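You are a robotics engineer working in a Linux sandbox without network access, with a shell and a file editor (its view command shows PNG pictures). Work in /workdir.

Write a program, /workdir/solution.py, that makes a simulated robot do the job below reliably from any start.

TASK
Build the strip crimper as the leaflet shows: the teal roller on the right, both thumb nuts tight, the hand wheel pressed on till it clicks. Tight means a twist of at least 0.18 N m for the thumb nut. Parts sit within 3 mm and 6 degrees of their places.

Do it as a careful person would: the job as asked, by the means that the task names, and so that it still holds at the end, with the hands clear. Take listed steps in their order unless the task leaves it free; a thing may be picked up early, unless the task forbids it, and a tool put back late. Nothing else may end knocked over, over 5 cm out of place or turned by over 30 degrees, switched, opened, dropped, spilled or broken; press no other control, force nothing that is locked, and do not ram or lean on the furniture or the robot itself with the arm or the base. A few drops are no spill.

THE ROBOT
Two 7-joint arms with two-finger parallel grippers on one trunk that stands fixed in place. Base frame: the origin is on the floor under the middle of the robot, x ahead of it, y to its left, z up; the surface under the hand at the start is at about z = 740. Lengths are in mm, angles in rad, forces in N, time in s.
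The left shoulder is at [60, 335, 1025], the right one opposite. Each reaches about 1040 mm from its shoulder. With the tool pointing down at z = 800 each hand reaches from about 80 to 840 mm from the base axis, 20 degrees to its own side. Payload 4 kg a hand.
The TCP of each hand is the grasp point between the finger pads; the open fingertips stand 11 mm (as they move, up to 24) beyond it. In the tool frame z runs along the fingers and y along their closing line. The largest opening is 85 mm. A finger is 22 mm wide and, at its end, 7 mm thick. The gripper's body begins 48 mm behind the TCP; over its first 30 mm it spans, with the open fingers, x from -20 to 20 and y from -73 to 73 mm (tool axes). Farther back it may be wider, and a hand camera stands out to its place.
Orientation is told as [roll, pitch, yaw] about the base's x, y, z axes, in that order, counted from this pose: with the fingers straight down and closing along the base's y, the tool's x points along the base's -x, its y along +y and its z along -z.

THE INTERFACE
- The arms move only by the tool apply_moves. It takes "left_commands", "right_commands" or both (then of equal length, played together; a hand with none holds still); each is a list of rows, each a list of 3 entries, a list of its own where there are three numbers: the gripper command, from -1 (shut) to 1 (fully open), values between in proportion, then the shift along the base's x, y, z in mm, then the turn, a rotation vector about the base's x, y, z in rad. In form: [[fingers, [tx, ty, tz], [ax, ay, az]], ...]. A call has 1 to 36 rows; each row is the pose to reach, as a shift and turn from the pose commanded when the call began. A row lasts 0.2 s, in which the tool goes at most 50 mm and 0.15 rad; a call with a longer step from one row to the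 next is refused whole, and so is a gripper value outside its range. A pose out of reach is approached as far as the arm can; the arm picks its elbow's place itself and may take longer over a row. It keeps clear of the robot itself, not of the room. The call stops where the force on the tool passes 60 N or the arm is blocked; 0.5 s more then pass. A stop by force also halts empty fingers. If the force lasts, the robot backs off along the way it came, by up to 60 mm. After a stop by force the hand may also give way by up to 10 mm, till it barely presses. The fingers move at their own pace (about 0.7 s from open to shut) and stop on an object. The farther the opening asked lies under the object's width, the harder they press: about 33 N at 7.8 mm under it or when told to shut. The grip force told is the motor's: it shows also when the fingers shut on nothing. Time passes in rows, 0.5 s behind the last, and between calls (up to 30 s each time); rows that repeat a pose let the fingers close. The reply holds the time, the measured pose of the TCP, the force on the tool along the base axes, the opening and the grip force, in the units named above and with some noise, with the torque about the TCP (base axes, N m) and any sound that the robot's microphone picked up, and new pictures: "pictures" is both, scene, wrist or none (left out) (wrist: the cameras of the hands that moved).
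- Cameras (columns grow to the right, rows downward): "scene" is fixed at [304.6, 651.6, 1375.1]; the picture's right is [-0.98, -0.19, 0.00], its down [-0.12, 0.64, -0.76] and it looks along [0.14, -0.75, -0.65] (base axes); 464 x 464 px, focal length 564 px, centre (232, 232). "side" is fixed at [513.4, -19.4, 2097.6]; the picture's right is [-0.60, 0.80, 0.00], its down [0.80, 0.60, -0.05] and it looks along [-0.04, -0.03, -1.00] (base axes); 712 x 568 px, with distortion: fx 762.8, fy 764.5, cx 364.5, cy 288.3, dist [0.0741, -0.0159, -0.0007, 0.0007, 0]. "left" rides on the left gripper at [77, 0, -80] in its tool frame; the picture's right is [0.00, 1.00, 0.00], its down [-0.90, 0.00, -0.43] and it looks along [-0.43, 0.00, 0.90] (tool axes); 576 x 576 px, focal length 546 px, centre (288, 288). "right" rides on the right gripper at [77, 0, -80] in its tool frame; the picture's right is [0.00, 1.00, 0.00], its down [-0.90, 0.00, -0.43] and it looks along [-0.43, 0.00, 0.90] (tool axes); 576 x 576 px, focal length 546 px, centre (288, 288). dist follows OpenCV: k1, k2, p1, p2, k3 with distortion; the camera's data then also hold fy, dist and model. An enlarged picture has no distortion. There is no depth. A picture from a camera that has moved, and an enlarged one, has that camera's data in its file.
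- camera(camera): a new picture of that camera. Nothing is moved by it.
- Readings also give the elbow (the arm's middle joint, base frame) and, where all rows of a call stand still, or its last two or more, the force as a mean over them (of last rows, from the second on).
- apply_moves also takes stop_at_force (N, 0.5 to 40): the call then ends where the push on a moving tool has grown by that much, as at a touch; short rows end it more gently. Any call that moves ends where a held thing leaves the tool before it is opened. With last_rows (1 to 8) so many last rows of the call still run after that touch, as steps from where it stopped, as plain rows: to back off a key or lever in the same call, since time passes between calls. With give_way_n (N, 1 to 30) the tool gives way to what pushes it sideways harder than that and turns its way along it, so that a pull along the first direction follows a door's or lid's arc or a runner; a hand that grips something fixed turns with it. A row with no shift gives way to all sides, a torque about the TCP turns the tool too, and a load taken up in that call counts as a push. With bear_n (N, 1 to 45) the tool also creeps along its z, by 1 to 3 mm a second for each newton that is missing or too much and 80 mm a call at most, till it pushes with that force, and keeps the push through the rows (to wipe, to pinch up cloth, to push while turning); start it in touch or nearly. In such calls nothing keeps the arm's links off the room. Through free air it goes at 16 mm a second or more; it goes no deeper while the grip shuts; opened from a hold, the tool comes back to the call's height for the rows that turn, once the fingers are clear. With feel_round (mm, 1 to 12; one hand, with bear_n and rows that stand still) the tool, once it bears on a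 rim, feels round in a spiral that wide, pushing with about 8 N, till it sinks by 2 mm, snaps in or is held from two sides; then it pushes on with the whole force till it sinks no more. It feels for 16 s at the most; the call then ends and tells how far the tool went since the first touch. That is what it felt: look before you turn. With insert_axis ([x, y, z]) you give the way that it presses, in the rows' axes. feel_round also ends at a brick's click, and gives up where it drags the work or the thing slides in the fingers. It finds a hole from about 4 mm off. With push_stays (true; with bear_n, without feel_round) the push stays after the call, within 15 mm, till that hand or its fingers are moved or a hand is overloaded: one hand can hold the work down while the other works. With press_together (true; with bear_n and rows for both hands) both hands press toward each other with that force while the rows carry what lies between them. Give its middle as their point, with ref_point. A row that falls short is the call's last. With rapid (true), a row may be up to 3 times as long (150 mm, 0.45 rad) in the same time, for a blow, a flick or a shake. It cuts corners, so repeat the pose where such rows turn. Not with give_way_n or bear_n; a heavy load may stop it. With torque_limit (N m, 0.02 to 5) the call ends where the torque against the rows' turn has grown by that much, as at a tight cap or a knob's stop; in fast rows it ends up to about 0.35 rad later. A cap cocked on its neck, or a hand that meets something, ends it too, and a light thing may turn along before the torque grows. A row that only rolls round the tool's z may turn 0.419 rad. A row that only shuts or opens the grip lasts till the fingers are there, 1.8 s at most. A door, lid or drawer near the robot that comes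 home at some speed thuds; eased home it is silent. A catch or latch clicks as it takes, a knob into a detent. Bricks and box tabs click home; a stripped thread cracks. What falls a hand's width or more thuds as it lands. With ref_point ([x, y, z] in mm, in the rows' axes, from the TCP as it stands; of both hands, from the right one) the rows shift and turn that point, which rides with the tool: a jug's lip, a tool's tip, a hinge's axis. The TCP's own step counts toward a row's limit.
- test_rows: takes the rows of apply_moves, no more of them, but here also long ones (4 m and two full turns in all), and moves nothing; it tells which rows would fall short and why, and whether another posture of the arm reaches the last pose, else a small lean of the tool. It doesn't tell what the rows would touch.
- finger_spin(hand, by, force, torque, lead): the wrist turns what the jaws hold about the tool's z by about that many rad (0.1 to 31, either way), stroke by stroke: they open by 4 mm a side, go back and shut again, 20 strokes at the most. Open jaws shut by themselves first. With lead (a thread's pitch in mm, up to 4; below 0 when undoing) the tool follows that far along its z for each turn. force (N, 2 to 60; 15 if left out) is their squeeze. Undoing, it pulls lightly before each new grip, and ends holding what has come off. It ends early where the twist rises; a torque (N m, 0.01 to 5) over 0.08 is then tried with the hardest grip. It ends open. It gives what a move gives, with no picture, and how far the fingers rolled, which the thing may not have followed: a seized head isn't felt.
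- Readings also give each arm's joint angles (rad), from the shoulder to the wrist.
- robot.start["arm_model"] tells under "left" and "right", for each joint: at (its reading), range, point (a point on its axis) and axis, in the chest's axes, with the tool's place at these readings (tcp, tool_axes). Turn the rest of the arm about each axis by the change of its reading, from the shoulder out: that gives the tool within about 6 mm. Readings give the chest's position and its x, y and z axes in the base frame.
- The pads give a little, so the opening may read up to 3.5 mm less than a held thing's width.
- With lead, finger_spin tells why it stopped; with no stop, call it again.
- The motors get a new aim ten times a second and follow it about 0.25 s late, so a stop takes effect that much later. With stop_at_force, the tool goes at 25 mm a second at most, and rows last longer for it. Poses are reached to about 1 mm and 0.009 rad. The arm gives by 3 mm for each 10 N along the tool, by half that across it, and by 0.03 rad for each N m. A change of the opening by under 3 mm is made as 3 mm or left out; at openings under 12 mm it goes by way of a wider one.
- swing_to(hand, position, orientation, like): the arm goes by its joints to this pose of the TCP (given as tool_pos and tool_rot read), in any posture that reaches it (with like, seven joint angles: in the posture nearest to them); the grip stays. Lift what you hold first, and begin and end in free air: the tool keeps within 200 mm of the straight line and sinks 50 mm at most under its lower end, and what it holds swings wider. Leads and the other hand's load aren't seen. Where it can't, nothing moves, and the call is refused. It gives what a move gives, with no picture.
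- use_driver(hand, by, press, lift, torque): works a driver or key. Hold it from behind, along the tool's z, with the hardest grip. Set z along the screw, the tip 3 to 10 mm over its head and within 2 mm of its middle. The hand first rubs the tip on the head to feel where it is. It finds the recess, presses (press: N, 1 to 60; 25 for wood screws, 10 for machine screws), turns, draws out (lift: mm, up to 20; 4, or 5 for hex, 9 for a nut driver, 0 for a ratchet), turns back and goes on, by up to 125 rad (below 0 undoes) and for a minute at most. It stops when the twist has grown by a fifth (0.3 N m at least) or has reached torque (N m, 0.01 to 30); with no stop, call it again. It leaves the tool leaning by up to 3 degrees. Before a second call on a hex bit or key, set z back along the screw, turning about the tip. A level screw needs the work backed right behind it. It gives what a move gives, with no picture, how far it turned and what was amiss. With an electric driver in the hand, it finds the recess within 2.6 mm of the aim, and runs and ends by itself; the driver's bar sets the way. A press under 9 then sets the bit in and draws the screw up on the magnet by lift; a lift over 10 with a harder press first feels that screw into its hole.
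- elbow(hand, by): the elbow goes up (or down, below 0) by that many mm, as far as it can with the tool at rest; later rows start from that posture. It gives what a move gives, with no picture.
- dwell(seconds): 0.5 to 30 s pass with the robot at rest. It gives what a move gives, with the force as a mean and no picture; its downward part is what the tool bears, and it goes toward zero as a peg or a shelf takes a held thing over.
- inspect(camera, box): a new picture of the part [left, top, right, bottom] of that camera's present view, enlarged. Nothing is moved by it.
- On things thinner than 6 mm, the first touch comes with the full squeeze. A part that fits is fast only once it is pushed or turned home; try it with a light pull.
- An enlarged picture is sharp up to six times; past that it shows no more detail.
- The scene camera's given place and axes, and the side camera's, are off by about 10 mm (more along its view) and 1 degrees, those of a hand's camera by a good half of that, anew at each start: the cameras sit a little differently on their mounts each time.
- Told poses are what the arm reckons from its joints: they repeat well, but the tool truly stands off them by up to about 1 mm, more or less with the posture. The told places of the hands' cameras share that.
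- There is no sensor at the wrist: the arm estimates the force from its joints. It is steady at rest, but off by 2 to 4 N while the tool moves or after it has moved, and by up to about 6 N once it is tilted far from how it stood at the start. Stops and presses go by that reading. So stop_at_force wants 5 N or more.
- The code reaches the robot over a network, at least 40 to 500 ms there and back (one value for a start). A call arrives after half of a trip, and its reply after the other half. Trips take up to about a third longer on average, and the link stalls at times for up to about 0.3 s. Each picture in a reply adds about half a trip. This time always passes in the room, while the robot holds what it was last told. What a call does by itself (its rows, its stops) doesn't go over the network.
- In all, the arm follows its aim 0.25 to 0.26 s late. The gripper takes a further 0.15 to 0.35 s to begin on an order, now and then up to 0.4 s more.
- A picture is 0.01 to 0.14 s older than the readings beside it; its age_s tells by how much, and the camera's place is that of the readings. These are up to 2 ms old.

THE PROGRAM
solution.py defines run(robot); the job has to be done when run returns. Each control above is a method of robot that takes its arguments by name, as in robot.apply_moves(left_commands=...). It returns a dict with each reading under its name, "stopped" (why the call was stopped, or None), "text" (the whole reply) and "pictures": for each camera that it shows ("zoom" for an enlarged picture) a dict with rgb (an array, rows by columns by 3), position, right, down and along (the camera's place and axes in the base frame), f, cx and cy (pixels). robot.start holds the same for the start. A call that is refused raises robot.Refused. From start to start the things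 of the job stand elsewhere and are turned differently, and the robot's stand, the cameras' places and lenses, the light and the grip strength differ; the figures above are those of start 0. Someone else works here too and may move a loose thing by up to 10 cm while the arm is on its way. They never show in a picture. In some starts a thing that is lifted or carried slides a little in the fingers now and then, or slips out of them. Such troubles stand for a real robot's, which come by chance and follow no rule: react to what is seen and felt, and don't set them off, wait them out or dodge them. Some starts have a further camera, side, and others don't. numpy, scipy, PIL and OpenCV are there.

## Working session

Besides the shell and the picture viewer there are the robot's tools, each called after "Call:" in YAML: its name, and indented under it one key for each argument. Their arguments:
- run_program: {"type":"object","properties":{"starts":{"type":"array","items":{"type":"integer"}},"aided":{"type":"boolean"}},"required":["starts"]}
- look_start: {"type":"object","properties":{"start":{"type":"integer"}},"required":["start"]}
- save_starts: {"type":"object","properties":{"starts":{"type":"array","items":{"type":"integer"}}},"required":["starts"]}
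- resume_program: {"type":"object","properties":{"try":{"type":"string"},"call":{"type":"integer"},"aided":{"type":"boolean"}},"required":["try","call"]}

Start 0 reads:
t: 0.0
left_tool_pos: [436.5, 144.4, 1063.0]
left_tool_rot: [0.0, 0.0, 0.0]
left_wrist_force: [0.0, 0.0, 0.0]
left_torque: [0.0, 0.0, 0.0]
left_opening: 85.0
left_finger_force: 0.0
left_joint angles: [-0.016, 0.335, -0.663, 1.473, 0.206, 1.403, 2.487]
left_elbow: [195.0, 339.1, 1423.0]
right_tool_pos: [509.9, -187.3, 1007.3]
right_tool_rot: [0.0, -0.001, 0.002]
right_wrist_force: [0.0, 0.0, 0.0]
right_torque: [0.0, 0.0, 0.0]
right_opening: 85.0
right_finger_force: 0.1
right_joint angles: [-0.213, 0.562, -0.869, 1.428, 0.429, 1.347, 2.47]
right_elbow: [273.0, -383.9, 1384.0]
chest position: [-0.1, -0.1, 1024.9]
chest axes: [[1.0, 0.0, 0.0], [0.0, 1.0, 0.0], [0.0, 0.0, 1.0]]
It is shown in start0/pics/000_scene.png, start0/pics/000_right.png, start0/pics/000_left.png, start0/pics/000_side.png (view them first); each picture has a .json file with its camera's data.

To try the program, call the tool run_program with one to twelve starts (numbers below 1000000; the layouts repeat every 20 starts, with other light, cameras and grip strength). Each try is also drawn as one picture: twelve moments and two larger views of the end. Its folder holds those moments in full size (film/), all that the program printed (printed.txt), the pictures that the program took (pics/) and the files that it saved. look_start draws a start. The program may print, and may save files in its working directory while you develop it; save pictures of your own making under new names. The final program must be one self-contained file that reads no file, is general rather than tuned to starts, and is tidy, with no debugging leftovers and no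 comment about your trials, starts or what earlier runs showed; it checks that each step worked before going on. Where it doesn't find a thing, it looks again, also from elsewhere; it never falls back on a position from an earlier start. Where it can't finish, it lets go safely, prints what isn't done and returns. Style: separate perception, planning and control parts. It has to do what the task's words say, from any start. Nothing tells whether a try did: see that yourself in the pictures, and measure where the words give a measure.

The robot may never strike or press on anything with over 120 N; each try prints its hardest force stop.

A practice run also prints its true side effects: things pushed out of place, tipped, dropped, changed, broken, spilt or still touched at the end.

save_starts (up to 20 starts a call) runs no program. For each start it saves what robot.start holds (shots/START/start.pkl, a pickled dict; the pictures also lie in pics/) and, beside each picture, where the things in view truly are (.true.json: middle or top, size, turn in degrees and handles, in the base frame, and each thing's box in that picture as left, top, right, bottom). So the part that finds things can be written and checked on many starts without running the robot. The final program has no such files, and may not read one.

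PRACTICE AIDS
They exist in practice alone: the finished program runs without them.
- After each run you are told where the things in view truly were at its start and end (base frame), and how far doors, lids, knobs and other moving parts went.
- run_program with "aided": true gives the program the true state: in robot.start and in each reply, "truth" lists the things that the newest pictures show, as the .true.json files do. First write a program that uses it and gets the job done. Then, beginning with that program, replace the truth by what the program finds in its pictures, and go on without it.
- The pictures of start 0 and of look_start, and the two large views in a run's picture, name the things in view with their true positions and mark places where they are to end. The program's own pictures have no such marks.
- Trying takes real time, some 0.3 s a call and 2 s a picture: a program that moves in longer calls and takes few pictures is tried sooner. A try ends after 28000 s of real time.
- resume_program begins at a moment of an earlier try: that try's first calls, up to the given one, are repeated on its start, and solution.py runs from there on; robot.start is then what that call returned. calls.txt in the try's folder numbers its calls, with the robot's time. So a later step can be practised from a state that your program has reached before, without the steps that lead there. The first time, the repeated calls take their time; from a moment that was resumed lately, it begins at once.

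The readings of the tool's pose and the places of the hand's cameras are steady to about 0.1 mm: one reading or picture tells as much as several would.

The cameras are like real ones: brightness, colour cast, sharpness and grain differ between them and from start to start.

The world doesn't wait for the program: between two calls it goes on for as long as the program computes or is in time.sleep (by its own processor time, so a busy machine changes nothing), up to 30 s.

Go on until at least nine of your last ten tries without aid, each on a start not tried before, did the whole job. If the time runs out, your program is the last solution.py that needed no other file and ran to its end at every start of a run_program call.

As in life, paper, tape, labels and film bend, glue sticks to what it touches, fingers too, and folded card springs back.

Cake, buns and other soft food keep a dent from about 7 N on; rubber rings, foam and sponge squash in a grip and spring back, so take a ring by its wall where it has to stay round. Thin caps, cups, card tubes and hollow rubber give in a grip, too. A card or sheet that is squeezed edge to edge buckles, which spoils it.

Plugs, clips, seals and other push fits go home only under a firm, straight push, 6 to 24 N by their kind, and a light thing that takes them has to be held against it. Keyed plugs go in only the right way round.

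```bash
cd /workdir; ls -laR . | head -50; for f in start0/pics/*.json; do echo $f; cat $f; echo; done; nproc; free -g; python3 -V; pip list 2>/dev/null
```

```text
.:
total 16
drwxr-xr-x  4 agent agent 4096 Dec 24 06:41 .
drwxr-xr-x 22 root  root  4096 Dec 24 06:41 ..
drwxr-xr-x  2 agent agent 4096 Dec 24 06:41 pics
drwxr-xr-x  3 agent agent 4096 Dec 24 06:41 start0

./pics:
total 8
drwxr-xr-x 2 agent agent 4096 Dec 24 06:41 .
drwxr-xr-x 4 agent agent 4096 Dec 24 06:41 ..

./start0:
total 12
drwxr-xr-x 3 agent agent 4096 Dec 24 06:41 .
drwxr-xr-x 4 agent agent 4096 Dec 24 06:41 ..
drwxr-xr-x 2 agent agent 4096 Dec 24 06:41 pics

./start0/pics:
total 1724
drwxr-xr-x 2 agent agent   4096 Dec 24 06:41 .
drwxr-xr-x 3 agent agent   4096 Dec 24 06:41 ..
-rw-r--r-- 1 agent agent    194 Jan  1  1970 000_left.json
-rw-r--r-- 1 agent agent 465236 Jan  1  1970 000_left.png
-rw-r--r-- 1 agent agent    194 Jan  1  1970 000_right.json
-rw-r--r-- 1 agent agent 427104 Jan  1  1970 000_right.png
-rw-r--r-- 1 agent agent    194 Jan  1  1970 000_scene.json
-rw-r--r-- 1 agent agent 341378 Jan  1  1970 000_scene.png
-rw-r--r-- 1 agent agent    274 Jan  1  1970 000_side.json
-rw-r--r-- 1 agent agent 499215 Jan  1  1970 000_side.png
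start0/pics/000_left.json
{"position": [359.0, 143.7, 1143.1], "right": [-0.0025, 1.0, -0.0007], "down": [0.9029, 0.0025, 0.4298], "along": [0.4298, 0.0004, -0.9029], "f": 546.2, "cx": 288.0, "cy": 288.0, "age_s": 0.052}
start0/pics/000_right.json
{"position": [432.5, -188.6, 1087.4], "right": [-0.0051, 1.0, -0.0001], "down": [0.9022, 0.0047, 0.4313], "along": [0.4313, 0.0021, -0.9022], "f": 546.2, "cx": 288.0, "cy": 288.0, "age_s": 0.04}
start0/pics/000_scene.json
{"position": [304.6, 651.6, 1375.1], "right": [-0.9825, -0.186, 0.0], "down": [-0.1212, 0.64, -0.7588], "along": [0.1412, -0.7455, -0.6513], "f": 564.3, "cx": 232.0, "cy": 232.0, "age_s": 0.042}
start0/pics/000_side.json
{"position": [513.4, -19.4, 2097.6], "right": [-0.6017, 0.7987, 0.0], "down": [0.7976, 0.6008, -0.0529], "along": [-0.0423, -0.0318, -0.9986], "f": 762.8, "cx": 364.5, "cy": 288.3, "fy": 764.5, "dist": [0.0741, -0.0159, -0.0007, 0.0007, 0], "model": "radial", "age_s": 0.05}
2
               total        used        free      shared  buff/cache   available
Mem:               3           0           3           0           0           3
Swap:              0           0           0
Python 3.13.15
```

View /workdir/start0/pics/000_scene.png

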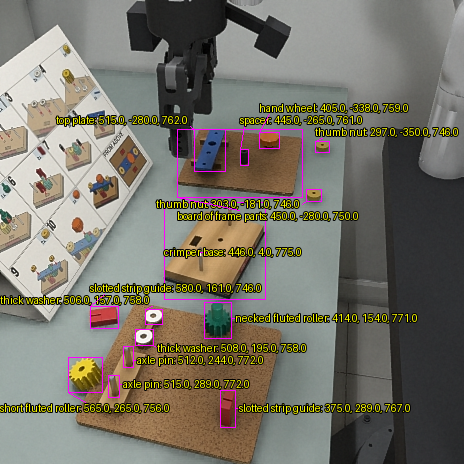

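View /workdir/start0/pics/000_right.png

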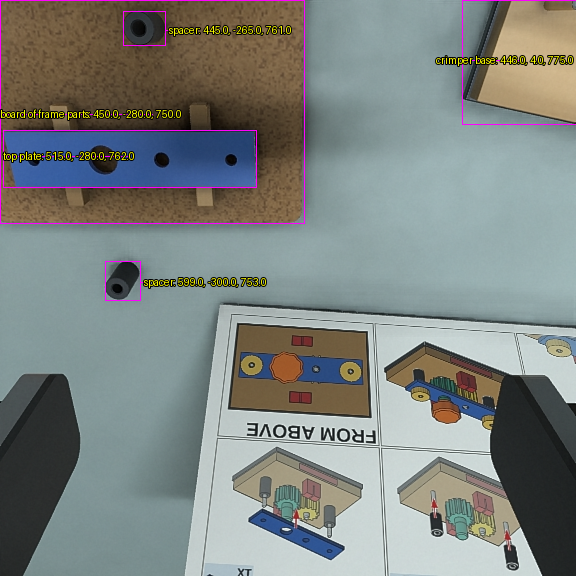

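View /workdir/start0/pics/000_left.png

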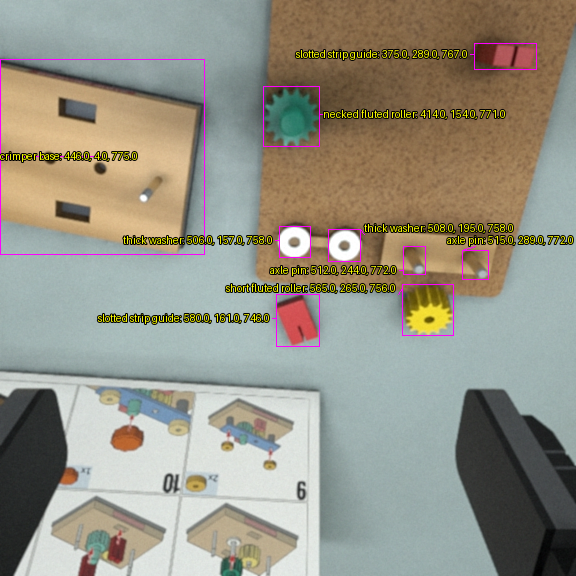

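View /workdir/start0/pics/000_side.png

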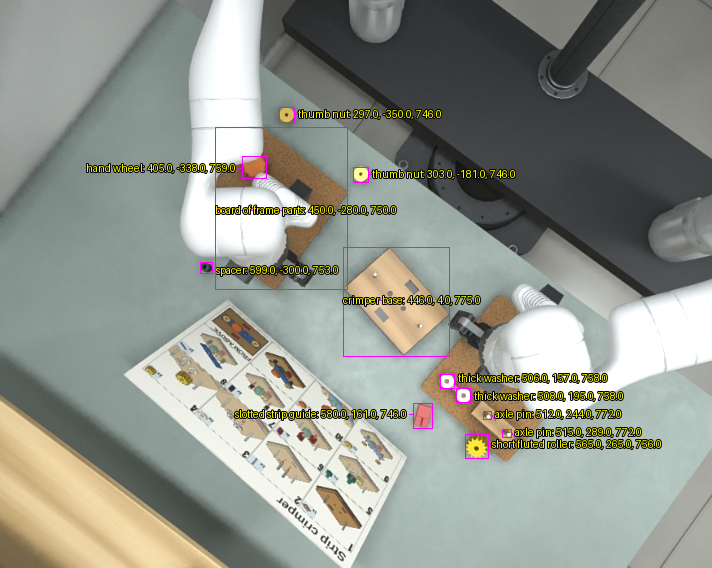

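Call:
save_starts:
  starts: [0,1,2,3,4,5,6,7,8,9,10,11,12,13,14,15,16,17,18,19]

```text
shots/0: start.pkl, pics/000_scene.true.json, pics/000_right.true.json, pics/000_left.true.json, pics/000_side.true.json
shots/1: start.pkl, pics/000_scene.true.json, pics/000_right.true.json, pics/000_left.true.json, pics/000_side.true.json
shots/2: start.pkl, pics/000_scene.true.json, pics/000_right.true.json, pics/000_left.true.json, pics/000_side.true.json
shots/3: start.pkl, pics/000_scene.true.json, pics/000_right.true.json, pics/000_left.true.json, pics/000_side.true.json
shots/4: start.pkl, pics/000_scene.true.json, pics/000_right.true.json, pics/000_left.true.json, pics/000_side.true.json
shots/5: start.pkl, pics/000_scene.true.json, pics/000_right.true.json, pics/000_left.true.json, pics/000_side.true.json
shots/6: start.pkl, pics/000_scene.true.json, pics/000_right.true.json, pics/000_left.true.json, pics/000_side.true.json
shots/7: start.pkl, pics/000_scene.true.json, pics/000_right.true.json, pics/000_left.true.json, pics/000_side.true.json
shots/8: start.pkl, pics/000_scene.true.json, pics/000_right.true.json, pics/000_left.true.json, pics/000_side.true.json
shots/9: start.pkl, pics/000_scene.true.json, pics/000_right.true.json, pics/000_left.true.json, pics/000_side.true.json
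shots/10: start.pkl, pics/000_scene.true.json, pics/000_right.true.json, pics/000_left.true.json, pics/000_side.true.json
shots/11: start.pkl, pics/000_scene.true.json, pics/000_right.true.json, pics/000_left.true.json, pics/000_side.true.json
shots/12: start.pkl, pics/000_scene.true.json, pics/000_right.true.json, pics/000_left.true.json, pics/000_side.true.json
shots/13: start.pkl, pics/000_scene.true.json, pics/000_right.true.json, pics/000_left.true.json, pics/000_side.true.json
shots/14: start.pkl, pics/000_scene.true.json, pics/000_right.true.json, pics/000_left.true.json, pics/000_side.true.json
shots/15: start.pkl, pics/000_scene.true.json, pics/000_right.true.json, pics/000_left.true.json, pics/000_side.true.json
shots/16: start.pkl, pics/000_scene.true.json, pics/000_right.true.json, pics/000_left.true.json, pics/000_side.true.json
shots/17: start.pkl, pics/000_scene.true.json, pics/000_right.true.json, pics/000_left.true.json, pics/000_side.true.json
shots/18: start.pkl, pics/000_scene.true.json, pics/000_right.true.json, pics/000_left.true.json, pics/000_side.true.json
shots/19: start.pkl, pics/000_scene.true.json, pics/000_right.true.json, pics/000_left.true.json, pics/000_side.true.json
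```

```bash
cd /workdir; ls shots/0 shots/0/pics; cat shots/0/pics/000_side.true.json; echo; python3 -c "
import pickle
d=pickle.load(open('shots/0/start.pkl','rb'))
for k,v in d.items():
    if k=='pictures':
        for c,p in v.items(): print(c,{a:(b if a!='rgb' else b.shape) for a,b in p.items()})
    else: print(k,':',v)
"; python3 -c "
import numpy,scipy,cv2,PIL;print(numpy.__version__,scipy.__version__,cv2.__version__,PIL.__version__)"; python3 -c "import matplotlib; print(matplotlib.__version__)"; python3 -c "import torch"; python3 -c "import sklearn"; which gcc g++ cc
```

```text
shots/0:
pics
start.pkl

shots/0/pics:
000_left.json
000_left.png
000_left.true.json
000_right.json
000_right.png
000_right.true.json
000_scene.json
000_scene.png
000_scene.true.json
000_side.json
000_side.png
000_side.true.json
{"time_s": 0.0, "things": [{"name": "crimper base", "centre": [446.0, 4.0, 775.0], "size": [160.0, 110.0, 69.0], "yaw": -102.0, "tilt": 0, "foot_top_z": [740.0, 809.0], "box": [343, 247, 449, 356]}, {"name": "axle pin", "centre": [515.0, 289.0, 772.0], "size": [8.0, 8.0, 48.0], "yaw": -94.0, "tilt": 0, "foot_top_z": [748.0, 796.0], "box": [502, 429, 511, 437]}, {"name": "thick washer", "centre": [508.0, 195.0, 758.0], "size": [24.0, 24.0, 4.0], "yaw": -94.0, "tilt": 0, "foot_top_z": [756.0, 760.0], "box": [456, 388, 470, 402]}, {"name": "spacer", "centre": [599.0, -300.0, 753.0], "size": [16.0, 16.0, 27.0], "yaw": 151.0, "tilt": 0, "foot_top_z": [740.0, 767.0], "box": [200, 262, 212, 273]}, {"name": "slotted strip guide", "centre": [375.0, 289.0, 767.0], "size": [24.0, 12.0, 38.0], "yaw": -94.0, "tilt": 0, "foot_top_z": [748.0, 786.0]}, {"name": "axle pin", "centre": [512.0, 244.0, 772.0], "size": [8.0, 8.0, 48.0], "yaw": -94.0, "tilt": 0, "foot_top_z": [748.0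, 796.0], "box": [483, 411, 491, 419]}, {"name": "thick washer", "centre": [506.0, 157.0, 758.0], "size": [24.0, 24.0, 4.0], "yaw": -94.0, "tilt": 0, "foot_top_z": [756.0, 760.0], "box": [440, 374, 454, 388]}, {"name": "spacer", "centre": [445.0, -265.0, 761.0], "size": [16.0, 16.0, 27.0], "yaw": -90.0, "tilt": 0, "foot_top_z": [748.0, 775.0]}, {"name": "slotted strip guide", "centre": [580.0, 161.0, 746.0], "size": [24.0, 12.0, 38.0], "yaw": -69.0, "tilt": 90, "foot_top_z": [740.0, 752.0], "box": [413, 403, 432, 428]}, {"name": "short fluted roller", "centre": [565.0, 265.0, 756.0], "size": [37.0, 36.0, 22.0], "yaw": -71.0, "tilt": 18, "foot_top_z": [738.0, 774.0], "box": [465, 434, 488, 458]}, {"name": "necked fluted roller", "centre": [414.0, 154.0, 771.0], "size": [37.0, 36.0, 47.0], "yaw": -12.0, "tilt": 0, "foot_top_z": [748.0, 795.0]}, {"name": "top plate", "centre": [515.0, -280.0, 762.0], "size": [144.0, 32.0, 5.0], "yaw": -90.0, "tilt": 0, "foot_top_z": [760.0, 765.0]}, {"name": "thumb nut", "centre": [303.0, -181.0, 746.0], "size": [26.0, 25.0, 13.0], "yaw": -80.0, "tilt": 0, "foot_top_z": [740.0, 753.0], "box": [353, 167, 368, 182]}, {"name": "thumb nut", "centre": [297.0, -350.0, 746.0], "size": [26.0, 25.0, 13.0], "yaw": 167.0, "tilt": 0, "foot_top_z": [740.0, 753.0], "box": [279, 107, 294, 123]}, {"name": "hand wheel", "centre": [405.0, -338.0, 759.0], "size": [40.0, 39.0, 22.0], "yaw": -90.0, "tilt": 0, "foot_top_z": [748.0, 770.0], "box": [242, 156, 266, 178]}, {"name": "board of frame parts", "centre": [450.0, -280.0, 750.0], "size": [200.0, 220.0, 20.0], "yaw": -90.0, "tilt": 0, "foot_top_z": [740.0, 760.0], "box": [215, 127, 347, 289]}]}
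stopped : None
text : t: 0.0
left_tool_pos: [436.5, 144.4, 1063.0]
left_tool_rot: [0.0, 0.0, 0.0]
left_wrist_force: [0.0, 0.0, 0.0]
left_torque: [0.0, 0.0, 0.0]
left_opening: 85.0
left_finger_force: 0.0
left_joint angles: [-0.016, 0.335, -0.663, 1.473, 0.206, 1.403, 2.487]
left_elbow: [195.0, 339.1, 1423.0]
right_tool_pos: [509.9, -187.3, 1007.3]
right_tool_rot: [0.0, -0.001, 0.002]
right_wrist_force: [0.0, 0.0, 0.0]
right_torque: [0.0, 0.0, 0.0]
right_opening: 85.0
right_finger_force: 0.1
right_joint angles: [-0.213, 0.562, -0.869, 1.428, 0.429, 1.347, 2.47]
right_elbow: [273.0, -383.9, 1384.0]
chest position: [-0.1, -0.1, 1024.9]
chest axes: [[1.0, 0.0, 0.0], [0.0, 1.0, 0.0], [0.0, 0.0, 1.0]]
t : 0.0
left_tool_pos : [436.5, 144.4, 1063.0]
left_tool_rot : [0.0, 0.0, 0.0]
left_wrist_force : [0.0, 0.0, 0.0]
left_torque : [0.0, 0.0, 0.0]
left_opening : 85.0
left_finger_force : 0.0
left_joint angles : [-0.016, 0.335, -0.663, 1.473, 0.206, 1.403, 2.487]
left_elbow : [195.0, 339.1, 1423.0]
right_tool_pos : [509.9, -187.3, 1007.3]
right_tool_rot : [0.0, -0.001, 0.002]
right_wrist_force : [0.0, 0.0, 0.0]
right_torque : [0.0, 0.0, 0.0]
right_opening : 85.0
right_finger_force : 0.1
right_joint angles : [-0.213, 0.562, -0.869, 1.428, 0.429, 1.347, 2.47]
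right_elbow : [273.0, -383.9, 1384.0]
chest position : [-0.1, -0.1, 1024.9]
chest axes : [[1.0, 0.0, 0.0], [0.0, 1.0, 0.0], [0.0, 0.0, 1.0]]
scene {'position': array([ 304.6,  651.6, 1375.1]), 'right': array([-0.9825, -0.186 ,  0.    ]), 'down': array([-0.1212,  0.64  , -0.7588]), 'along': array([ 0.1412, -0.7455, -0.6513]), 'f': 564.3, 'cx': 232.0, 'cy': 232.0, 'age_s': 0.042, 'rgb': (464, 464, 3)}
right {'position': array([ 432.5, -188.6, 1087.4]), 'right': array([-5.1e-03,  1.0e+00, -1.0e-04]), 'down': array([0.9022, 0.0047, 0.4313]), 'along': array([ 0.4313,  0.0021, -0.9022]), 'f': 546.2, 'cx': 288.0, 'cy': 288.0, 'age_s': 0.04, 'rgb': (576, 576, 3)}
left {'position': array([ 359. ,  143.7, 1143.1]), 'right': array([-2.5e-03,  1.0e+00, -7.0e-04]), 'down': array([0.9029, 0.0025, 0.4298]), 'along': array([ 4.298e-01,  4.000e-04, -9.029e-01]), 'f': 546.2, 'cx': 288.0, 'cy': 288.0, 'age_s': 0.052, 'rgb': (576, 576, 3)}
side {'position': array([ 513.4,  -19.4, 2097.6]), 'right': array([-0.6017,  0.7987,  0.    ]), 'down': array([ 0.7976,  0.6008, -0.0529]), 'along': array([-0.0423, -0.0318, -0.9986]), 'f': 762.8, 'cx': 364.5, 'cy': 288.3, 'fy': 764.5, 'dist': array([ 0.0741, -0.0159, -0.0007,  0.0007,  0.    ]), 'model': 'radial', 'age_s': 0.05, 'rgb': (568, 712, 3)}
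arm_model : {'left': {'at': [-0.01484, 0.33528, -0.66323, 1.47323, 0.20665, 1.40412, 2.4864], 'range': [[-3.05433, 3.05433], [-2.19911, 2.19911], [-3.05433, 3.05433], [0.03491, 2.53073], [-3.05433, 3.05433], [-2.04204, 2.04204], [-3.05433, 3.05433]], 'point': [[60.0, 330.0, -128.4], [59.9, 335.4, 0.0], [129.0, 342.8, 198.7], [194.6, 338.7, 398.6], [353.9, 208.3, 365.3], [436.6, 144.5, 347.7], [436.5, 144.4, 180.3]], 'axis': [[0.0, 0.0, -1.0], [-0.0148, 0.9999, 0.0], [0.329, 0.0049, 0.9443], [0.5696, 0.7966, -0.2025], [0.7817, -0.6012, -0.166], [0.6096, 0.7927, -0.0003], [-0.0002, -0.0002, -1.0]], 'slides': [False, False, False, False, False, False, False], 'tcp': [436.4, 144.3, 38.2], 'tool_axes': [[-1.0, 0.0003, 0.0002], [0.0003, 1.0, -0.0002], [-0.0002, -0.0002, -1.0]]}, 'right': {'at': [-0.21328, 0.5613, -0.86917, 1.42855, 0.43022, 1.34739, 2.47016], 'range': [[-3.05433, 3.05433], [-2.19911, 2.19911], [-3.05433, 3.05433], [0.03491, 2.53073], [-3.05433, 3.05433], [-2.04204, 2.04204], [-3.05433, 3.05433]], 'point': [[60.0, -330.0, -128.4], [58.9, -335.3, 0.0], [167.0, -365.2, 178.1], [273.3, -384.0, 358.8], [429.0, -252.3, 315.5], [509.7, -187.7, 292.2], [509.8, -187.4, 124.8]], 'axis': [[0.0, 0.0, 1.0], [0.2117, 0.9773, 0.0], [-0.5202, 0.1127, -0.8466], [-0.4954, 0.7676, 0.4066], [-0.7624, -0.6086, 0.22], [-0.6239, 0.7815, -0.0002], [-0.0013, -0.0008, 1.0]], 'slides': [False, False, False, False, False, False, False], 'tcp': [509.9, -187.3, -17.3], 'tool_axes': [[-1.0, -0.0023, -0.0013], [-0.0023, 1.0, 0.0008], [0.0013, 0.0008, -1.0]]}}
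2.3.5 1.16.1 4.12.0 12.3.0Traceback (most recent call last):
  File "<string>", line 1, in <module>
    import matplotlib; print(matplotlib.__version__)
    ^^^^^^^^^^^^^^^^^
ModuleNotFoundError: No module named 'matplotlib'
Traceback (most recent call last):
  File "<string>", line 1, in <module>
    import torch
ModuleNotFoundError: No module named 'torch'
Traceback (most recent call last):
  File "<string>", line 1, in <module>
    import sklearn
ModuleNotFoundError: No module named 'sklearn'
which: no gcc in (/usr/local/sbin:/usr/local/bin:/usr/sbin:/usr/bin:/sbin:/bin)
which: no g++ in (/usr/local/sbin:/usr/local/bin:/usr/sbin:/usr/bin:/sbin:/bin)
which: no cc in (/usr/local/sbin:/usr/local/bin:/usr/sbin:/usr/bin:/sbin:/bin)
```

```bash
cd /workdir; mkdir -p dev; cat > dev/truths.py <<'E'
import json,glob,pickle
def truth(s):
    T={}
    for f in sorted(glob.glob(f'/workdir/shots/{s}/pics/*.true.json')):
        for t in json.load(open(f))['things']:
            T[(t['name'],tuple(t['centre']))]=t
    return [T[k] for k in sorted(T)]
if __name__=='__main__':
  for s in range(20):
    d=pickle.load(open(f'/workdir/shots/{s}/start.pkl','rb'))
    print('==',s,list(d['pictures']),d['left_tool_pos'],d['right_tool_pos'],d['chest position'],d['left_tool_rot'])
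    for t in truth(s):
        print('  ',t['name'][:14],[int(v) for v in t['centre']],[int(v) for v in t['size']],int(t['yaw']),t['tilt'],end=';')
    print()
E
python3 dev/truths.py
```

```text
== 0 ['scene', 'right', 'left', 'side'] [436.5, 144.4, 1063.0] [509.9, -187.3, 1007.3] [-0.1, -0.1, 1024.9] [0.0, 0.0, 0.0]
   axle pin [512, 244, 772] [8, 8, 48] -94 0;   axle pin [515, 289, 772] [8, 8, 48] -94 0;   board of frame [450, -280, 750] [200, 220, 20] -90 0;   crimper base [446, 4, 775] [160, 110, 69] -102 0;   hand wheel [405, -338, 759] [40, 39, 22] -90 0;   necked fluted  [414, 154, 771] [37, 36, 47] -12 0;   short fluted r [565, 265, 756] [37, 36, 22] -71 18;   slotted strip  [375, 289, 767] [24, 12, 38] -94 0;   slotted strip  [580, 161, 746] [24, 12, 38] -69 90;   spacer [445, -265, 761] [16, 16, 27] -90 0;   spacer [599, -300, 753] [16, 16, 27] 151 0;   thick washer [506, 157, 758] [24, 24, 4] -94 0;   thick washer [508, 195, 758] [24, 24, 4] -94 0;   thumb nut [297, -350, 746] [26, 25, 13] 167 0;   thumb nut [303, -181, 746] [26, 25, 13] -80 0;   top plate [515, -280, 762] [144, 32, 5] -90 0;
== 1 ['scene', 'right', 'left', 'side'] [452.4, 301.9, 1032.1] [430.7, -161.5, 1084.7] [-0.1, 0.1, 1025.0] [0.0, -0.001, 0.0]
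   axle pin [470, 295, 772] [8, 8, 48] -90 0;   axle pin [470, 340, 772] [8, 8, 48] -90 0;   board of rolle [400, 280, 751] [200, 220, 22] -90 0;   crimper base [385, 16, 775] [160, 110, 69] -122 0;   hand wheel [355, -288, 759] [40, 39, 22] -90 0;   necked fluted  [412, 212, 771] [37, 36, 47] -47 0;   short fluted r [584, 362, 751] [37, 36, 22] 58 0;   slotted strip  [242, -28, 759] [24, 12, 38] 170 0;   slotted strip  [330, 330, 767] [24, 12, 38] -90 0;   spacer [395, -215, 761] [16, 16, 27] -90 0;   spacer [604, -264, 753] [16, 16, 27] -10 0;   thick washer [470, 208, 758] [24, 24, 4] -90 0;   thick washer [470, 246, 758] [24, 24, 4] -90 0;   thumb nut [233, -159, 746] [26, 25, 13] 172 0;   thumb nut [242, -87, 746] [26, 25, 13] 129 0;   top plate [465, -230, 762] [144, 32, 5] -90 0;
== 2 ['scene', 'right', 'left', 'side'] [453.6, 76.5, 1070.9] [507.7, -411.9, 994.9] [-0.1, 0.2, 1024.9] [-0.002, 0.0, 0.004]
   axle pin [504, 139, 772] [8, 8, 48] -96 0;   axle pin [508, 184, 772] [8, 8, 48] -96 0;   board of frame [450, -380, 750] [200, 220, 20] -90 0;   crimper base [435, -127, 775] [160, 110, 69] -69 0;   hand wheel [308, -376, 751] [40, 39, 22] -179 0;   necked fluted  [385, 58, 771] [37, 36, 47] 177 0;   short fluted r [454, 210, 759] [37, 36, 22] -157 0;   slotted strip  [368, 189, 767] [24, 12, 38] -96 0;   slotted strip  [601, 89, 759] [24, 12, 38] -84 0;   spacer [378, -508, 753] [16, 16, 27] -100 0;   spacer [445, -365, 761] [16, 16, 27] -90 0;   thick washer [494, 53, 758] [24, 24, 4] -96 0;   thick washer [498, 90, 758] [24, 24, 4] -96 0;   thumb nut [273, -220, 746] [26, 25, 13] 144 0;   thumb nut [380, -374, 754] [26, 25, 13] -90 0;   top plate [515, -380, 762] [144, 32, 5] -90 0;
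== 3 ['scene', 'right', 'left', 'side'] [522.7, 150.6, 1025.3] [415.5, -197.3, 1084.5] [0.0, -0.0, 1024.9] [0.0, 0.0, 0.002]
   axle pin [494, 203, 772] [8, 8, 48] -100 0;   axle pin [502, 247, 772] [8, 8, 48] -100 0;   board of rolle [422, 200, 751] [200, 220, 22] -100 0;   crimper base [486, -63, 775] [160, 110, 69] -94 0;   hand wheel [414, -381, 759] [40, 39, 22] -83 0;   necked fluted  [408, 112, 771] [37, 36, 47] 20 0;   short fluted r [403, 275, 759] [37, 36, 22] 171 0;   slotted strip  [362, 262, 767] [24, 12, 38] -100 0;   slotted strip  [597, 278, 759] [24, 12, 38] 46 0;   spacer [323, -326, 748] [16, 16, 27] -82 90;   spacer [445, -303, 761] [16, 16, 27] -83 0;   thick washer [479, 117, 758] [24, 24, 4] -100 0;   thick washer [485, 155, 758] [24, 24, 4] -100 0;   thumb nut [290, -369, 746] [26, 25, 13] -170 0;   thumb nut [296, -153, 746] [26, 25, 13] 172 0;   top plate [517, -310, 762] [144, 32, 5] -83 0;
== 4 ['scene', 'right', 'left', 'side'] [542.2, 271.6, 989.6] [513.8, -174.8, 1044.0] [-0.0, 0.1, 1024.8] [-0.002, 0.0, 0.0]
   axle pin [518, 353, 772] [8, 8, 48] -77 0;   axle pin [527, 309, 772] [8, 8, 48] -77 0;   board of rolle [462, 279, 751] [200, 220, 22] -77 0;   crimper base [477, 15, 775] [160, 110, 69] -96 0;   hand wheel [405, -288, 759] [40, 39, 22] -90 0;   necked fluted  [499, 214, 771] [37, 36, 47] -73 0;   short fluted r [571, 354, 756] [37, 36, 22] 52 18;   slotted strip  [383, 313, 767] [24, 12, 38] -77 0;   slotted strip  [401, 364, 767] [24, 12, 38] 23 0;   spacer [445, -215, 761] [16, 16, 27] -90 0;   spacer [617, -237, 753] [16, 16, 27] -112 0;   thick washer [538, 261, 758] [24, 24, 4] -77 0;   thick washer [546, 224, 758] [24, 24, 4] -77 0;   thumb nut [293, -210, 746] [26, 25, 13] -80 0;   thumb nut [333, -195, 751] [26, 25, 13] 172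 42;   top plate [515, -230, 762] [144, 32, 5] -90 0;
== 5 ['scene', 'right', 'left', 'side'] [374.9, 33.0, 1036.3] [489.0, -323.3, 993.9] [0.0, 0.0, 1024.8] [0.0, 0.0, 0.0]
   axle pin [450, 205, 772] [8, 8, 48] -86 0;   axle pin [453, 160, 772] [8, 8, 48] -86 0;   board of frame [398, -379, 750] [200, 220, 20] -90 0;   crimper base [390, -125, 775] [160, 110, 69] -64 0;   hand wheel [353, -437, 759] [40, 39, 22] -90 0;   necked fluted  [370, 57, 771] [37, 36, 47] 102 0;   short fluted r [270, 246, 755] [37, 36, 22] 9 16;   slotted strip  [311, 185, 767] [24, 12, 38] -86 0;   slotted strip  [538, 97, 759] [24, 12, 38] -83 0;   spacer [294, -383, 761] [16, 16, 27] 121 0;   spacer [393, -364, 761] [16, 16, 27] -90 0;   thick washer [457, 111, 758] [24, 24, 4] -86 0;   thick washer [459, 73, 758] [24, 24, 4] -86 0;   thumb nut [236, -296, 746] [26, 25, 13] 106 0;   thumb nut [254, -246, 746] [26, 25, 13] -68 0;   top plate [463, -379, 762] [144, 32, 5] -90 0;
== 6 ['scene', 'right', 'left', 'side'] [452.6, 81.4, 1053.0] [560.3, -382.1, 989.6] [0.1, 0.1, 1024.8] [0.0, 0.0, 0.0]
   axle pin [522, 94, 772] [8, 8, 48] -93 0;   axle pin [524, 139, 772] [8, 8, 48] -93 0;   board of frame [450, -430, 750] [200, 220, 20] -90 0;   crimper base [485, -177, 775] [160, 110, 69] -86 0;   hand wheel [405, -488, 759] [40, 39, 22] -90 0;   necked fluted  [453, 1, 771] [37, 36, 47] -66 0;   short fluted r [499, 191, 756] [37, 36, 22] 142 18;   slotted strip  [292, 82, 759] [24, 12, 38] -61 0;   slotted strip  [384, 137, 767] [24, 12, 38] -93 0;   spacer [289, -273, 753] [16, 16, 27] 174 0;   spacer [445, -415, 761] [16, 16, 27] -90 0;   thick washer [517, 7, 758] [24, 24, 4] -93 0;   thick washer [519, 45, 758] [24, 24, 4] -93 0;   thumb nut [285, -320, 746] [26, 25, 13] 17 0;   thumb nut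 [314, -400, 746] [26, 25, 13] 127 0;   top plate [515, -430, 762] [144, 32, 5] -90 0;
== 7 ['scene', 'right', 'left', 'side'] [415.2, 198.4, 1078.3] [498.5, -217.7, 1063.8] [-0.0, -0.0, 1024.7] [0.002, 0.0, 0.0]
   axle pin [620, 245, 772] [8, 8, 48] -90 0;   axle pin [620, 290, 772] [8, 8, 48] -90 0;   board of frame [550, -280, 750] [200, 220, 20] -90 0;   crimper base [568, -17, 775] [160, 110, 69] -65 0;   hand wheel [505, -338, 759] [40, 39, 22] -90 0;   necked fluted  [559, 193, 771] [37, 36, 47] -143 0;   short fluted r [673, 221, 756] [37, 36, 22] -51 16;   slotted strip  [406, 148, 759] [24, 12, 38] -168 0;   slotted strip  [480, 280, 767] [24, 12, 38] -90 0;   spacer [398, 99, 753] [16, 16, 27] 34 0;   spacer [545, -265, 761] [16, 16, 27] -90 0;   thick washer [620, 158, 758] [24, 24, 4] -90 0;   thick washer [620, 196, 758] [24, 24, 4] -90 0;   thumb nut [392, -239, 746] [26, 25, 13] -159 0;   thumb nut [432, -321, 750] [26, 25, 13] 0 39;   top plate [615, -280, 762] [144, 32, 5] -90 0;
== 8 ['scene', 'right', 'left', 'side'] [503.7, 204.1, 1054.4] [419.1, -189.3, 1092.6] [-0.1, 0.1, 1024.9] [0.0, 0.0, 0.0]
   axle pin [511, 243, 772] [8, 8, 48] -90 0;   axle pin [511, 288, 772] [8, 8, 48] -90 0;   board of rolle [441, 229, 751] [200, 220, 22] -90 0;   crimper base [462, -10, 775] [160, 110, 69] -68 0;   hand wheel [302, -347, 751] [40, 39, 22] -156 0;   necked fluted  [434, 284, 771] [37, 36, 47] -168 0;   short fluted r [515, 386, 751] [37, 36, 22] -64 0;   slotted strip  [371, 280, 767] [24, 12, 38] -90 0;   slotted strip  [625, 218, 759] [24, 12, 38] 59 0;   spacer [445, -265, 761] [16, 16, 27] -90 0;   spacer [577, -361, 748] [16, 16, 27] -88 90;   thick washer [510, 156, 758] [24, 24, 4] -90 0;   thick washer [511, 194, 758] [24, 24, 4] -90 0;   thumb nut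 [287, -147, 746] [26, 25, 13] -18 0;   thumb nut [303, -201, 746] [26, 25, 13] 71 0;   top plate [515, -280, 762] [144, 32, 5] -90 0;
== 9 ['scene', 'right', 'left', 'side'] [433.8, 153.3, 1066.7] [499.6, -213.9, 1051.4] [-0.1, 0.1, 1024.8] [0.0, -0.002, 0.0]
   axle pin [597, 290, 772] [8, 8, 48] -89 0;   axle pin [598, 245, 772] [8, 8, 48] -89 0;   board of frame [550, -280, 750] [200, 220, 20] -90 0;   crimper base [557, -1, 775] [160, 110, 69] -115 0;   hand wheel [394, -306, 751] [40, 39, 22] -101 0;   necked fluted  [527, 180, 771] [37, 36, 47] -89 0;   short fluted r [582, 337, 757] [37, 36, 22] 99 21;   slotted strip  [458, 276, 767] [24, 12, 38] -89 0;   slotted strip  [743, 365, 759] [24, 12, 38] 110 0;   spacer [545, -265, 761] [16, 16, 27] -90 0;   spacer [658, -368, 761] [16, 16, 27] 145 0;   thick washer [600, 196, 758] [24, 24, 4] -89 0;   thick washer [601, 158, 758] [24, 24, 4] -89 0;   thumb nut [387, -166, 746] [26, 25, 13] -118 0;   thumb nut [480, -274, 754] [26, 25, 13] -90 0;   top plate [615, -280, 762] [144, 32, 5] -90 0;
== 10 ['scene', 'right', 'left', 'side'] [523.7, 144.9, 1016.1] [454.7, -298.1, 1073.2] [0.1, -0.0, 1024.7] [0.0, 0.0, 0.002]
   axle pin [554, 225, 772] [8, 8, 48] -89 0;   axle pin [555, 180, 772] [8, 8, 48] -89 0;   board of rolle [485, 163, 751] [200, 220, 22] -89 0;   crimper base [510, -100, 775] [160, 110, 69] -94 0;   hand wheel [455, -383, 759] [40, 39, 22] -93 0;   necked fluted  [508, 102, 771] [37, 36, 47] -13 0;   short fluted r [739, 224, 751] [37, 36, 22] -6 0;   slotted strip  [342, 288, 759] [24, 12, 38] 28 0;   slotted strip  [414, 212, 767] [24, 12, 38] -89 0;   spacer [345, -170, 753] [16, 16, 27] 132 0;   spacer [498, -312, 761] [16, 16, 27] -93 0;   thick washer [556, 93, 758] [24, 24, 4] -89 0;   thick washer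 [556, 131, 758] [24, 24, 4] -89 0;   thumb nut [339, -367, 746] [26, 25, 13] -25 0;   thumb nut [390, -252, 751] [26, 25, 13] -158 49;   top plate [568, -330, 762] [144, 32, 5] -93 0;
== 11 ['scene', 'right', 'left', 'side'] [513.9, 357.7, 993.3] [447.4, -106.1, 1074.0] [0.1, -0.0, 1024.7] [0.002, 0.002, -0.002]
   axle pin [570, 295, 772] [8, 8, 48] -90 0;   axle pin [570, 340, 772] [8, 8, 48] -90 0;   board of rolle [500, 280, 751] [200, 220, 22] -90 0;   crimper base [485, 33, 775] [160, 110, 69] -100 0;   hand wheel [455, -288, 759] [40, 39, 22] -90 0;   necked fluted  [517, 220, 771] [37, 36, 47] 101 0;   short fluted r [571, 432, 751] [37, 36, 22] 146 0;   slotted strip  [430, 330, 767] [24, 12, 38] -90 0;   slotted strip  [636, 254, 759] [24, 12, 38] -124 0;   spacer [376, -300, 748] [16, 16, 27] 90 90;   spacer [495, -215, 761] [16, 16, 27] -90 0;   thick washer [570, 208, 758] [24, 24, 4] -90 0;   thick washer [570, 246, 758] [24, 24, 4] -90 0;   thumb nut [353, -172, 746] [26, 25, 13] 77 0;   thumb nut [357, -77, 746] [26, 25, 13] 162 0;   top plate [565, -230, 762] [144, 32, 5] -90 0;
== 12 ['scene', 'right', 'left', 'side'] [456.8, 294.7, 1077.9] [372.1, -54.4, 1041.6] [0.2, 0.1, 1024.9] [0.0, 0.0, 0.0]
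   axle pin [511, 278, 772] [8, 8, 48] -92 0;   axle pin [513, 323, 772] [8, 8, 48] -92 0;   board of rolle [441, 266, 751] [200, 220, 22] -92 0;   crimper base [478, 16, 775] [160, 110, 69] -87 0;   hand wheel [405, -288, 759] [40, 39, 22] -90 0;   necked fluted  [424, 202, 771] [37, 36, 47] 4 0;   short fluted r [439, 419, 751] [37, 36, 22] 5 0;   slotted strip  [288, 297, 759] [24, 12, 38] 52 0;   slotted strip  [373, 319, 767] [24, 12, 38] -92 0;   spacer [285, -17, 753] [16, 16, 27] -78 0;   spacer [445, -215, 761] [16, 16, 27] -90 0;   thick washer [508, 192, 758] [24, 24, 4] -92 0;   thick washer [509, 230, 758] [24, 24, 4] -92 0;   thumb nut [286, -71, 746] [26, 25, 13] 101 0;   thumb nut [380, -224, 754] [26, 25, 13] -90 0;   top plate [515, -230, 762] [144, 32, 5] -90 0;
== 13 ['scene', 'right', 'left', 'side'] [446.6, 108.3, 1044.3] [484.8, -245.3, 1062.7] [0.1, 0.0, 1024.6] [0.0, 0.002, 0.002]
   axle pin [572, 186, 772] [8, 8, 48] -92 0;   axle pin [574, 231, 772] [8, 8, 48] -92 0;   board of rolle [501, 174, 751] [200, 220, 22] -92 0;   crimper base [482, -46, 775] [160, 110, 69] -101 0;   hand wheel [455, -388, 759] [40, 39, 22] -90 0;   necked fluted  [523, 117, 771] [37, 36, 47] 176 0;   short fluted r [461, 357, 751] [37, 36, 22] -48 0;   slotted strip  [356, 154, 746] [24, 12, 38] -95 90;   slotted strip  [433, 227, 767] [24, 12, 38] -92 0;   spacer [495, -315, 761] [16, 16, 27] -90 0;   spacer [684, -365, 753] [16, 16, 27] 94 0;   thick washer [569, 100, 758] [24, 24, 4] -92 0;   thick washer [570, 138, 758] [24, 24, 4] -92 0;   thumb nut [382, -283, 750] [26, 25, 13] 145 40;   thumb nut [430, -324, 754] [26, 25, 13] -90 0;   top plate [565, -330, 762] [144, 32, 5] -90 0;
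== 14 ['scene', 'right', 'left', 'side'] [494.3, 225.9, 1068.1] [475.3, -263.8, 1009.5] [0.1, 0.0, 1024.6] [0.0, 0.0, 0.0]
   axle pin [623, 225, 772] [8, 8, 48] -91 0;   axle pin [624, 270, 772] [8, 8, 48] -91 0;   board of frame [550, -280, 750] [200, 220, 20] -90 0;   crimper base [570, -23, 775] [160, 110, 69] -80 0;   hand wheel [505, -338, 759] [40, 39, 22] -90 0;   necked fluted  [558, 145, 771] [37, 36, 47] 30 0;   short fluted r [558, 378, 751] [37, 36, 22] -110 0;   slotted strip  [409, 244, 759] [24, 12, 38] -97 0;   slotted strip  [484, 263, 767] [24, 12, 38] -91 0;   spacer [505, -413, 753] [16, 16, 27] 79 0;   spacer [545, -265, 761] [16, 16, 27] -90 0;   thick washer [622, 138, 758] [24, 24, 4] -91 0;   thick washer [622, 176, 758] [24, 24, 4] -91 0;   thumb nut [390, -214, 746] [26, 25, 13] 102 0;   thumb nut [480, -274, 754] [26, 25, 13] -90 0;   top plate [615, -280, 762] [144, 32, 5] -90 0;
== 15 ['scene', 'right', 'left', 'side'] [529.4, 121.3, 1000.8] [438.6, -320.6, 1057.6] [-0.1, -0.0, 1024.9] [-0.004, 0.007, 0.002]
   axle pin [523, 254, 772] [8, 8, 48] -78 0;   axle pin [532, 210, 772] [8, 8, 48] -78 0;   board of rolle [466, 181, 751] [200, 220, 22] -78 0;   crimper base [471, -55, 775] [160, 110, 69] -128 0;   hand wheel [305, -384, 751] [40, 39, 22] -50 0;   necked fluted  [469, 86, 771] [37, 36, 47] -153 0;   short fluted r [436, 230, 759] [37, 36, 22] 5 0;   slotted strip  [359, 294, 746] [24, 12, 38] -20 90;   slotted strip  [387, 216, 767] [24, 12, 38] -78 0;   spacer [404, -482, 753] [16, 16, 27] -16 0;   spacer [445, -315, 761] [16, 16, 27] -90 0;   thick washer [542, 162, 758] [24, 24, 4] -78 0;   thick washer [549, 125, 758] [24, 24, 4] -78 0;   thumb nut [294, -307, 746] [26, 25, 13] 155 0;   thumb nut [320, -247, 746] [26, 25, 13] -56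 0;   top plate [515, -330, 762] [144, 32, 5] -90 0;
== 16 ['scene', 'right', 'left', 'side'] [520.2, 157.5, 1023.8] [486.4, -243.6, 1066.7] [0.0, -0.0, 1024.8] [0.0, 0.0, 0.002]
   axle pin [503, 284, 772] [8, 8, 48] -86 0;   axle pin [506, 239, 772] [8, 8, 48] -86 0;   board of rolle [437, 220, 751] [200, 220, 22] -86 0;   crimper base [435, -27, 775] [160, 110, 69] -113 0;   hand wheel [405, -338, 759] [40, 39, 22] -90 0;   necked fluted  [423, 158, 771] [37, 36, 47] -163 0;   short fluted r [420, 281, 759] [37, 36, 22] 91 0;   slotted strip  [338, 376, 759] [24, 12, 38] 31 0;   slotted strip  [364, 265, 767] [24, 12, 38] -86 0;   spacer [297, -256, 753] [16, 16, 27] 79 0;   spacer [445, -265, 761] [16, 16, 27] -90 0;   thick washer [509, 190, 758] [24, 24, 4] -86 0;   thick washer [512, 152, 758] [24, 24, 4] -86 0;   thumb nut [303, -204, 746] [26, 25, 13] 127 0;   thumb nut [380, -218, 754] [26, 25, 13] -90 0;   top plate [515, -280, 762] [144, 32, 5] -90 0;
== 17 ['scene', 'right', 'left', 'side'] [526.2, 134.7, 1025.8] [470.3, -273.4, 1041.4] [-0.1, 0.2, 1024.9] [0.0, 0.0, 0.0]
   axle pin [467, 182, 772] [8, 8, 48] -94 0;   axle pin [470, 227, 772] [8, 8, 48] -94 0;   crimper base [409, -70, 775] [160, 110, 69] -97 0;   crimper leafle [656, -43, 873] [420, 193, 265] -81 0;   hand wheel [355, -388, 759] [40, 39, 22] -90 0;   necked fluted  [381, 216, 771] [37, 36, 47] 102 0;   short fluted r [495, 273, 757] [37, 36, 22] 77 22;   slotted strip  [246, 160, 759] [24, 12, 38] 146 0;   slotted strip  [330, 227, 767] [24, 12, 38] -94 0;   spacer [395, -315, 761] [16, 16, 27] -90 0;   spacer [567, -319, 753] [16, 16, 27] 159 0;   thick washer [460, 95, 758] [24, 24, 4] -94 0;   thick washer [463, 133, 758] [24, 24, 4] -94 0;   thumb nut [248, -287, 746] [26, 25, 13] -51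 0;   thumb nut [330, -268, 754] [26, 25, 13] -90 0;   top plate [465, -330, 762] [144, 32, 5] -90 0;
== 18 ['scene', 'right', 'left', 'side'] [423.1, 180.1, 1081.6] [508.5, -193.4, 1011.7] [-0.2, 0.2, 1024.7] [0.0, 0.002, 0.002]
   axle pin [515, 234, 772] [8, 8, 48] -97 0;   axle pin [520, 279, 772] [8, 8, 48] -97 0;   board of frame [450, -273, 750] [200, 220, 20] -90 0;   crimper base [455, -14, 775] [160, 110, 69] -73 0;   hand wheel [405, -331, 759] [40, 39, 22] -90 0;   necked fluted  [431, 195, 771] [37, 36, 47] -154 0;   short fluted r [662, 248, 751] [37, 36, 22] 65 0;   slotted strip  [293, 291, 759] [24, 12, 38] 46 0;   slotted strip  [380, 286, 767] [24, 12, 38] -97 0;   spacer [295, -3, 753] [16, 16, 27] -29 0;   spacer [445, -258, 761] [16, 16, 27] -90 0;   thick washer [505, 148, 758] [24, 24, 4] -97 0;   thick washer [509, 186, 758] [24, 24, 4] -97 0;   thumb nut [294, -168, 746] [26, 25, 13] -141 0;   thumb nut [333, -253, 751] [26, 25, 13] -135 42;   top plate [515, -272, 762] [144, 32, 5] -90 0;
== 19 ['scene', 'right', 'left', 'side'] [483.6, 247.3, 1062.1] [510.5, -186.8, 988.3] [0.2, 0.1, 1024.8] [0.0, 0.0, 0.0]
   axle pin [476, 354, 772] [8, 8, 48] -89 0;   axle pin [477, 309, 772] [8, 8, 48] -89 0;   board of frame [400, -230, 750] [200, 220, 20] -90 0;   crimper base [387, 5, 775] [160, 110, 69] -98 0;   hand wheel [355, -288, 759] [40, 39, 22] -90 0;   necked fluted  [414, 215, 771] [37, 36, 47] 23 0;   short fluted r [336, 279, 759] [37, 36, 22] 124 0;   slotted strip  [248, 420, 759] [24, 12, 38] -39 0;   slotted strip  [336, 341, 767] [24, 12, 38] -89 0;   spacer [236, -122, 753] [16, 16, 27] 86 0;   spacer [395, -215, 761] [16, 16, 27] -90 0;   thick washer [478, 260, 758] [24, 24, 4] -89 0;   thick washer [479, 222, 758] [24, 24, 4] -89 0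;   thumb nut [257, -292, 746] [26, 25, 13] -135 0;   thumb nut [258, -171, 746] [26, 25, 13] 3 0;   top plate [465, -230, 762] [144, 32, 5] -90 0;
```

```bash
cd /workdir; grep -h -o '{"name": "crimper leaflet"[^}]*}' shots/*/pics/*.true.json | sort | uniq | head; grep -h -o '"name": "[^"]*"' shots/*/pics/*.true.json | sort | uniq -c; python3 - <<'E'
import cv2,numpy as np
ims=[cv2.resize(cv2.imread(f'shots/{s}/pics/000_scene.png'),(400,400),interpolation=cv2.INTER_AREA) for s in range(12)]
cv2.imwrite('dev/m.png',np.vstack([np.hstack(ims[i*4:i*4+4]) for i in range(3)]))
import json
for s in range(20):
    a=json.load(open(f'shots/{s}/pics/000_scene.json'));b=json.load(open(f'shots/{s}/pics/000_side.json'));c=json.load(open(f'shots/{s}/pics/000_left.json'));d=json.load(open(f'shots/{s}/pics/000_right.json'))
    print(s,a['position'],a['f'],a['cx'],a.get('dist'),'|',b['position'],b['f'],'|',c['f'],c['cx'],c.get('dist'),d['f'])
E
```

```text
{"name": "crimper leaflet", "centre": [656.0, -43.0, 873.0], "size": [420.0, 193.0, 265.0], "yaw": -81.0, "tilt": 0, "foot_top_z": [740.0, 1005.0], "box": [0, 171, 368, 576]}
{"name": "crimper leaflet", "centre": [656.0, -43.0, 873.0], "size": [420.0, 193.0, 265.0], "yaw": -81.0, "tilt": 0, "foot_top_z": [740.0, 1005.0], "box": [0, 96, 161, 339]}
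{"name": "crimper leaflet", "centre": [656.0, -43.0, 873.0], "size": [420.0, 193.0, 265.0], "yaw": -81.0, "tilt": 0, "foot_top_z": [740.0, 1005.0], "box": [208, -6, 514, 229]}
{"name": "crimper leaflet", "centre": [656.0, -43.0, 873.0], "size": [420.0, 193.0, 265.0], "yaw": -81.0, "tilt": 0, "foot_top_z": [740.0, 1005.0], "box": [307, 276, 576, 576]}
    160 "name": "axle pin"
     36 "name": "board of frame parts"
     40 "name": "board of rollers"
     80 "name": "crimper base"
      4 "name": "crimper leaflet"
     80 "name": "hand wheel"
     80 "name": "necked fluted roller"
     80 "name": "short fluted roller"
    160 "name": "slotted strip guide"
    160 "name": "spacer"
    160 "name": "thick washer"
    160 "name": "thumb nut"
     80 "name": "top plate"
0 [304.6, 651.6, 1375.1] 564.3 232.0 None | [513.4, -19.4, 2097.6] 762.8 | 546.2 288.0 None 546.2
1 [802.2, 595.9, 1424.5] 476.8 232.0 None | [78.1, 819.4, 1139.4] 697.0 | 546.2 288.0 None 546.2
2 [195.5, 597.6, 1395.8] 547.1 232.0 None | [522.3, 234.4, 2109.4] 762.8 | 546.2 288.0 None 546.2
3 [334.7, 590.0, 1508.2] 503.8 232.0 None | [127.0, 47.9, 1753.1] 669.5 | 546.2 288.0 None 546.2
4 [85.2, 401.5, 1572.6] 472.5 232.0 None | [29.7, -174.2, 2004.4] 762.8 | 546.2 288.0 None 546.2
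5 [686.1, -511.7, 1642.8] 439.3 232.0 None | [63.3, -218.1, 1790.4] 619.5 | 546.2 288.0 None 546.2
6 [820.0, 413.2, 1899.8] 637.4 232.0 None | [154.9, 43.9, 1755.8] 608.6 | 546.2 288.0 None 546.2
7 [954.9, -513.0, 1884.6] 637.4 232.0 None | [142.6, -117.4, 1701.9] 677.1 | 546.2 288.0 None 546.2
8 [841.3, 501.0, 1549.1] 420.9 232.0 None | [153.1, 134.7, 1766.9] 669.5 | 546.2 288.0 None 546.2
9 [374.4, 753.9, 1369.3] 540.1 232.0 None | [816.0, 182.5, 1747.2] 549.7 | 546.2 288.0 None 546.2
10 [782.0, -529.4, 1580.4] 396.1 232.0 None | [130.9, 90.5, 1745.5] 663.1 | 546.2 288.0 None 546.2
11 [849.2, 485.5, 1578.2] 451.3 232.0 None | [90.5, -11.3, 1745.9] 582.4 | 546.2 288.0 None 546.2
12 [682.6, -405.7, 1583.3] 443.8 232.0 None | [151.0, 44.2, 1780.9] 598.5 | 546.2 288.0 None 546.2
13 [345.8, 750.7, 1410.4] 489.9 232.0 None | [97.7, 15.0, 1758.2] 596.2 | 546.2 288.0 None 546.2
14 [368.2, 1033.0, 1618.7] 637.4 232.0 None | [599.6, -37.5, 1827.4] 562.2 | 546.2 288.0 None 546.2
15 [299.9, 678.7, 1405.8] 472.4 232.0 None | [-112.0, 1042.3, 1143.8] 762.8 | 546.2 288.0 None 546.2
16 [22.2, -399.9, 1637.9] 497.2 232.0 None | [106.8, -10.4, 2135.1] 762.8 | 546.2 288.0 None 546.2
17 [291.7, 663.4, 1338.0] 533.1 232.0 None | [143.2, -25.4, 1725.5] 667.5 | 546.2 288.0 None 546.2
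18 [76.4, 676.0, 1357.7] 593.9 232.0 None | [206.6, -14.6, 1782.1] 558.8 | 546.2 288.0 None 546.2
19 [228.9, 774.4, 1417.2] 511.5 232.0 None | [-71.6, -103.3, 2073.8] 762.8 | 546.2 288.0 None 546.2
```

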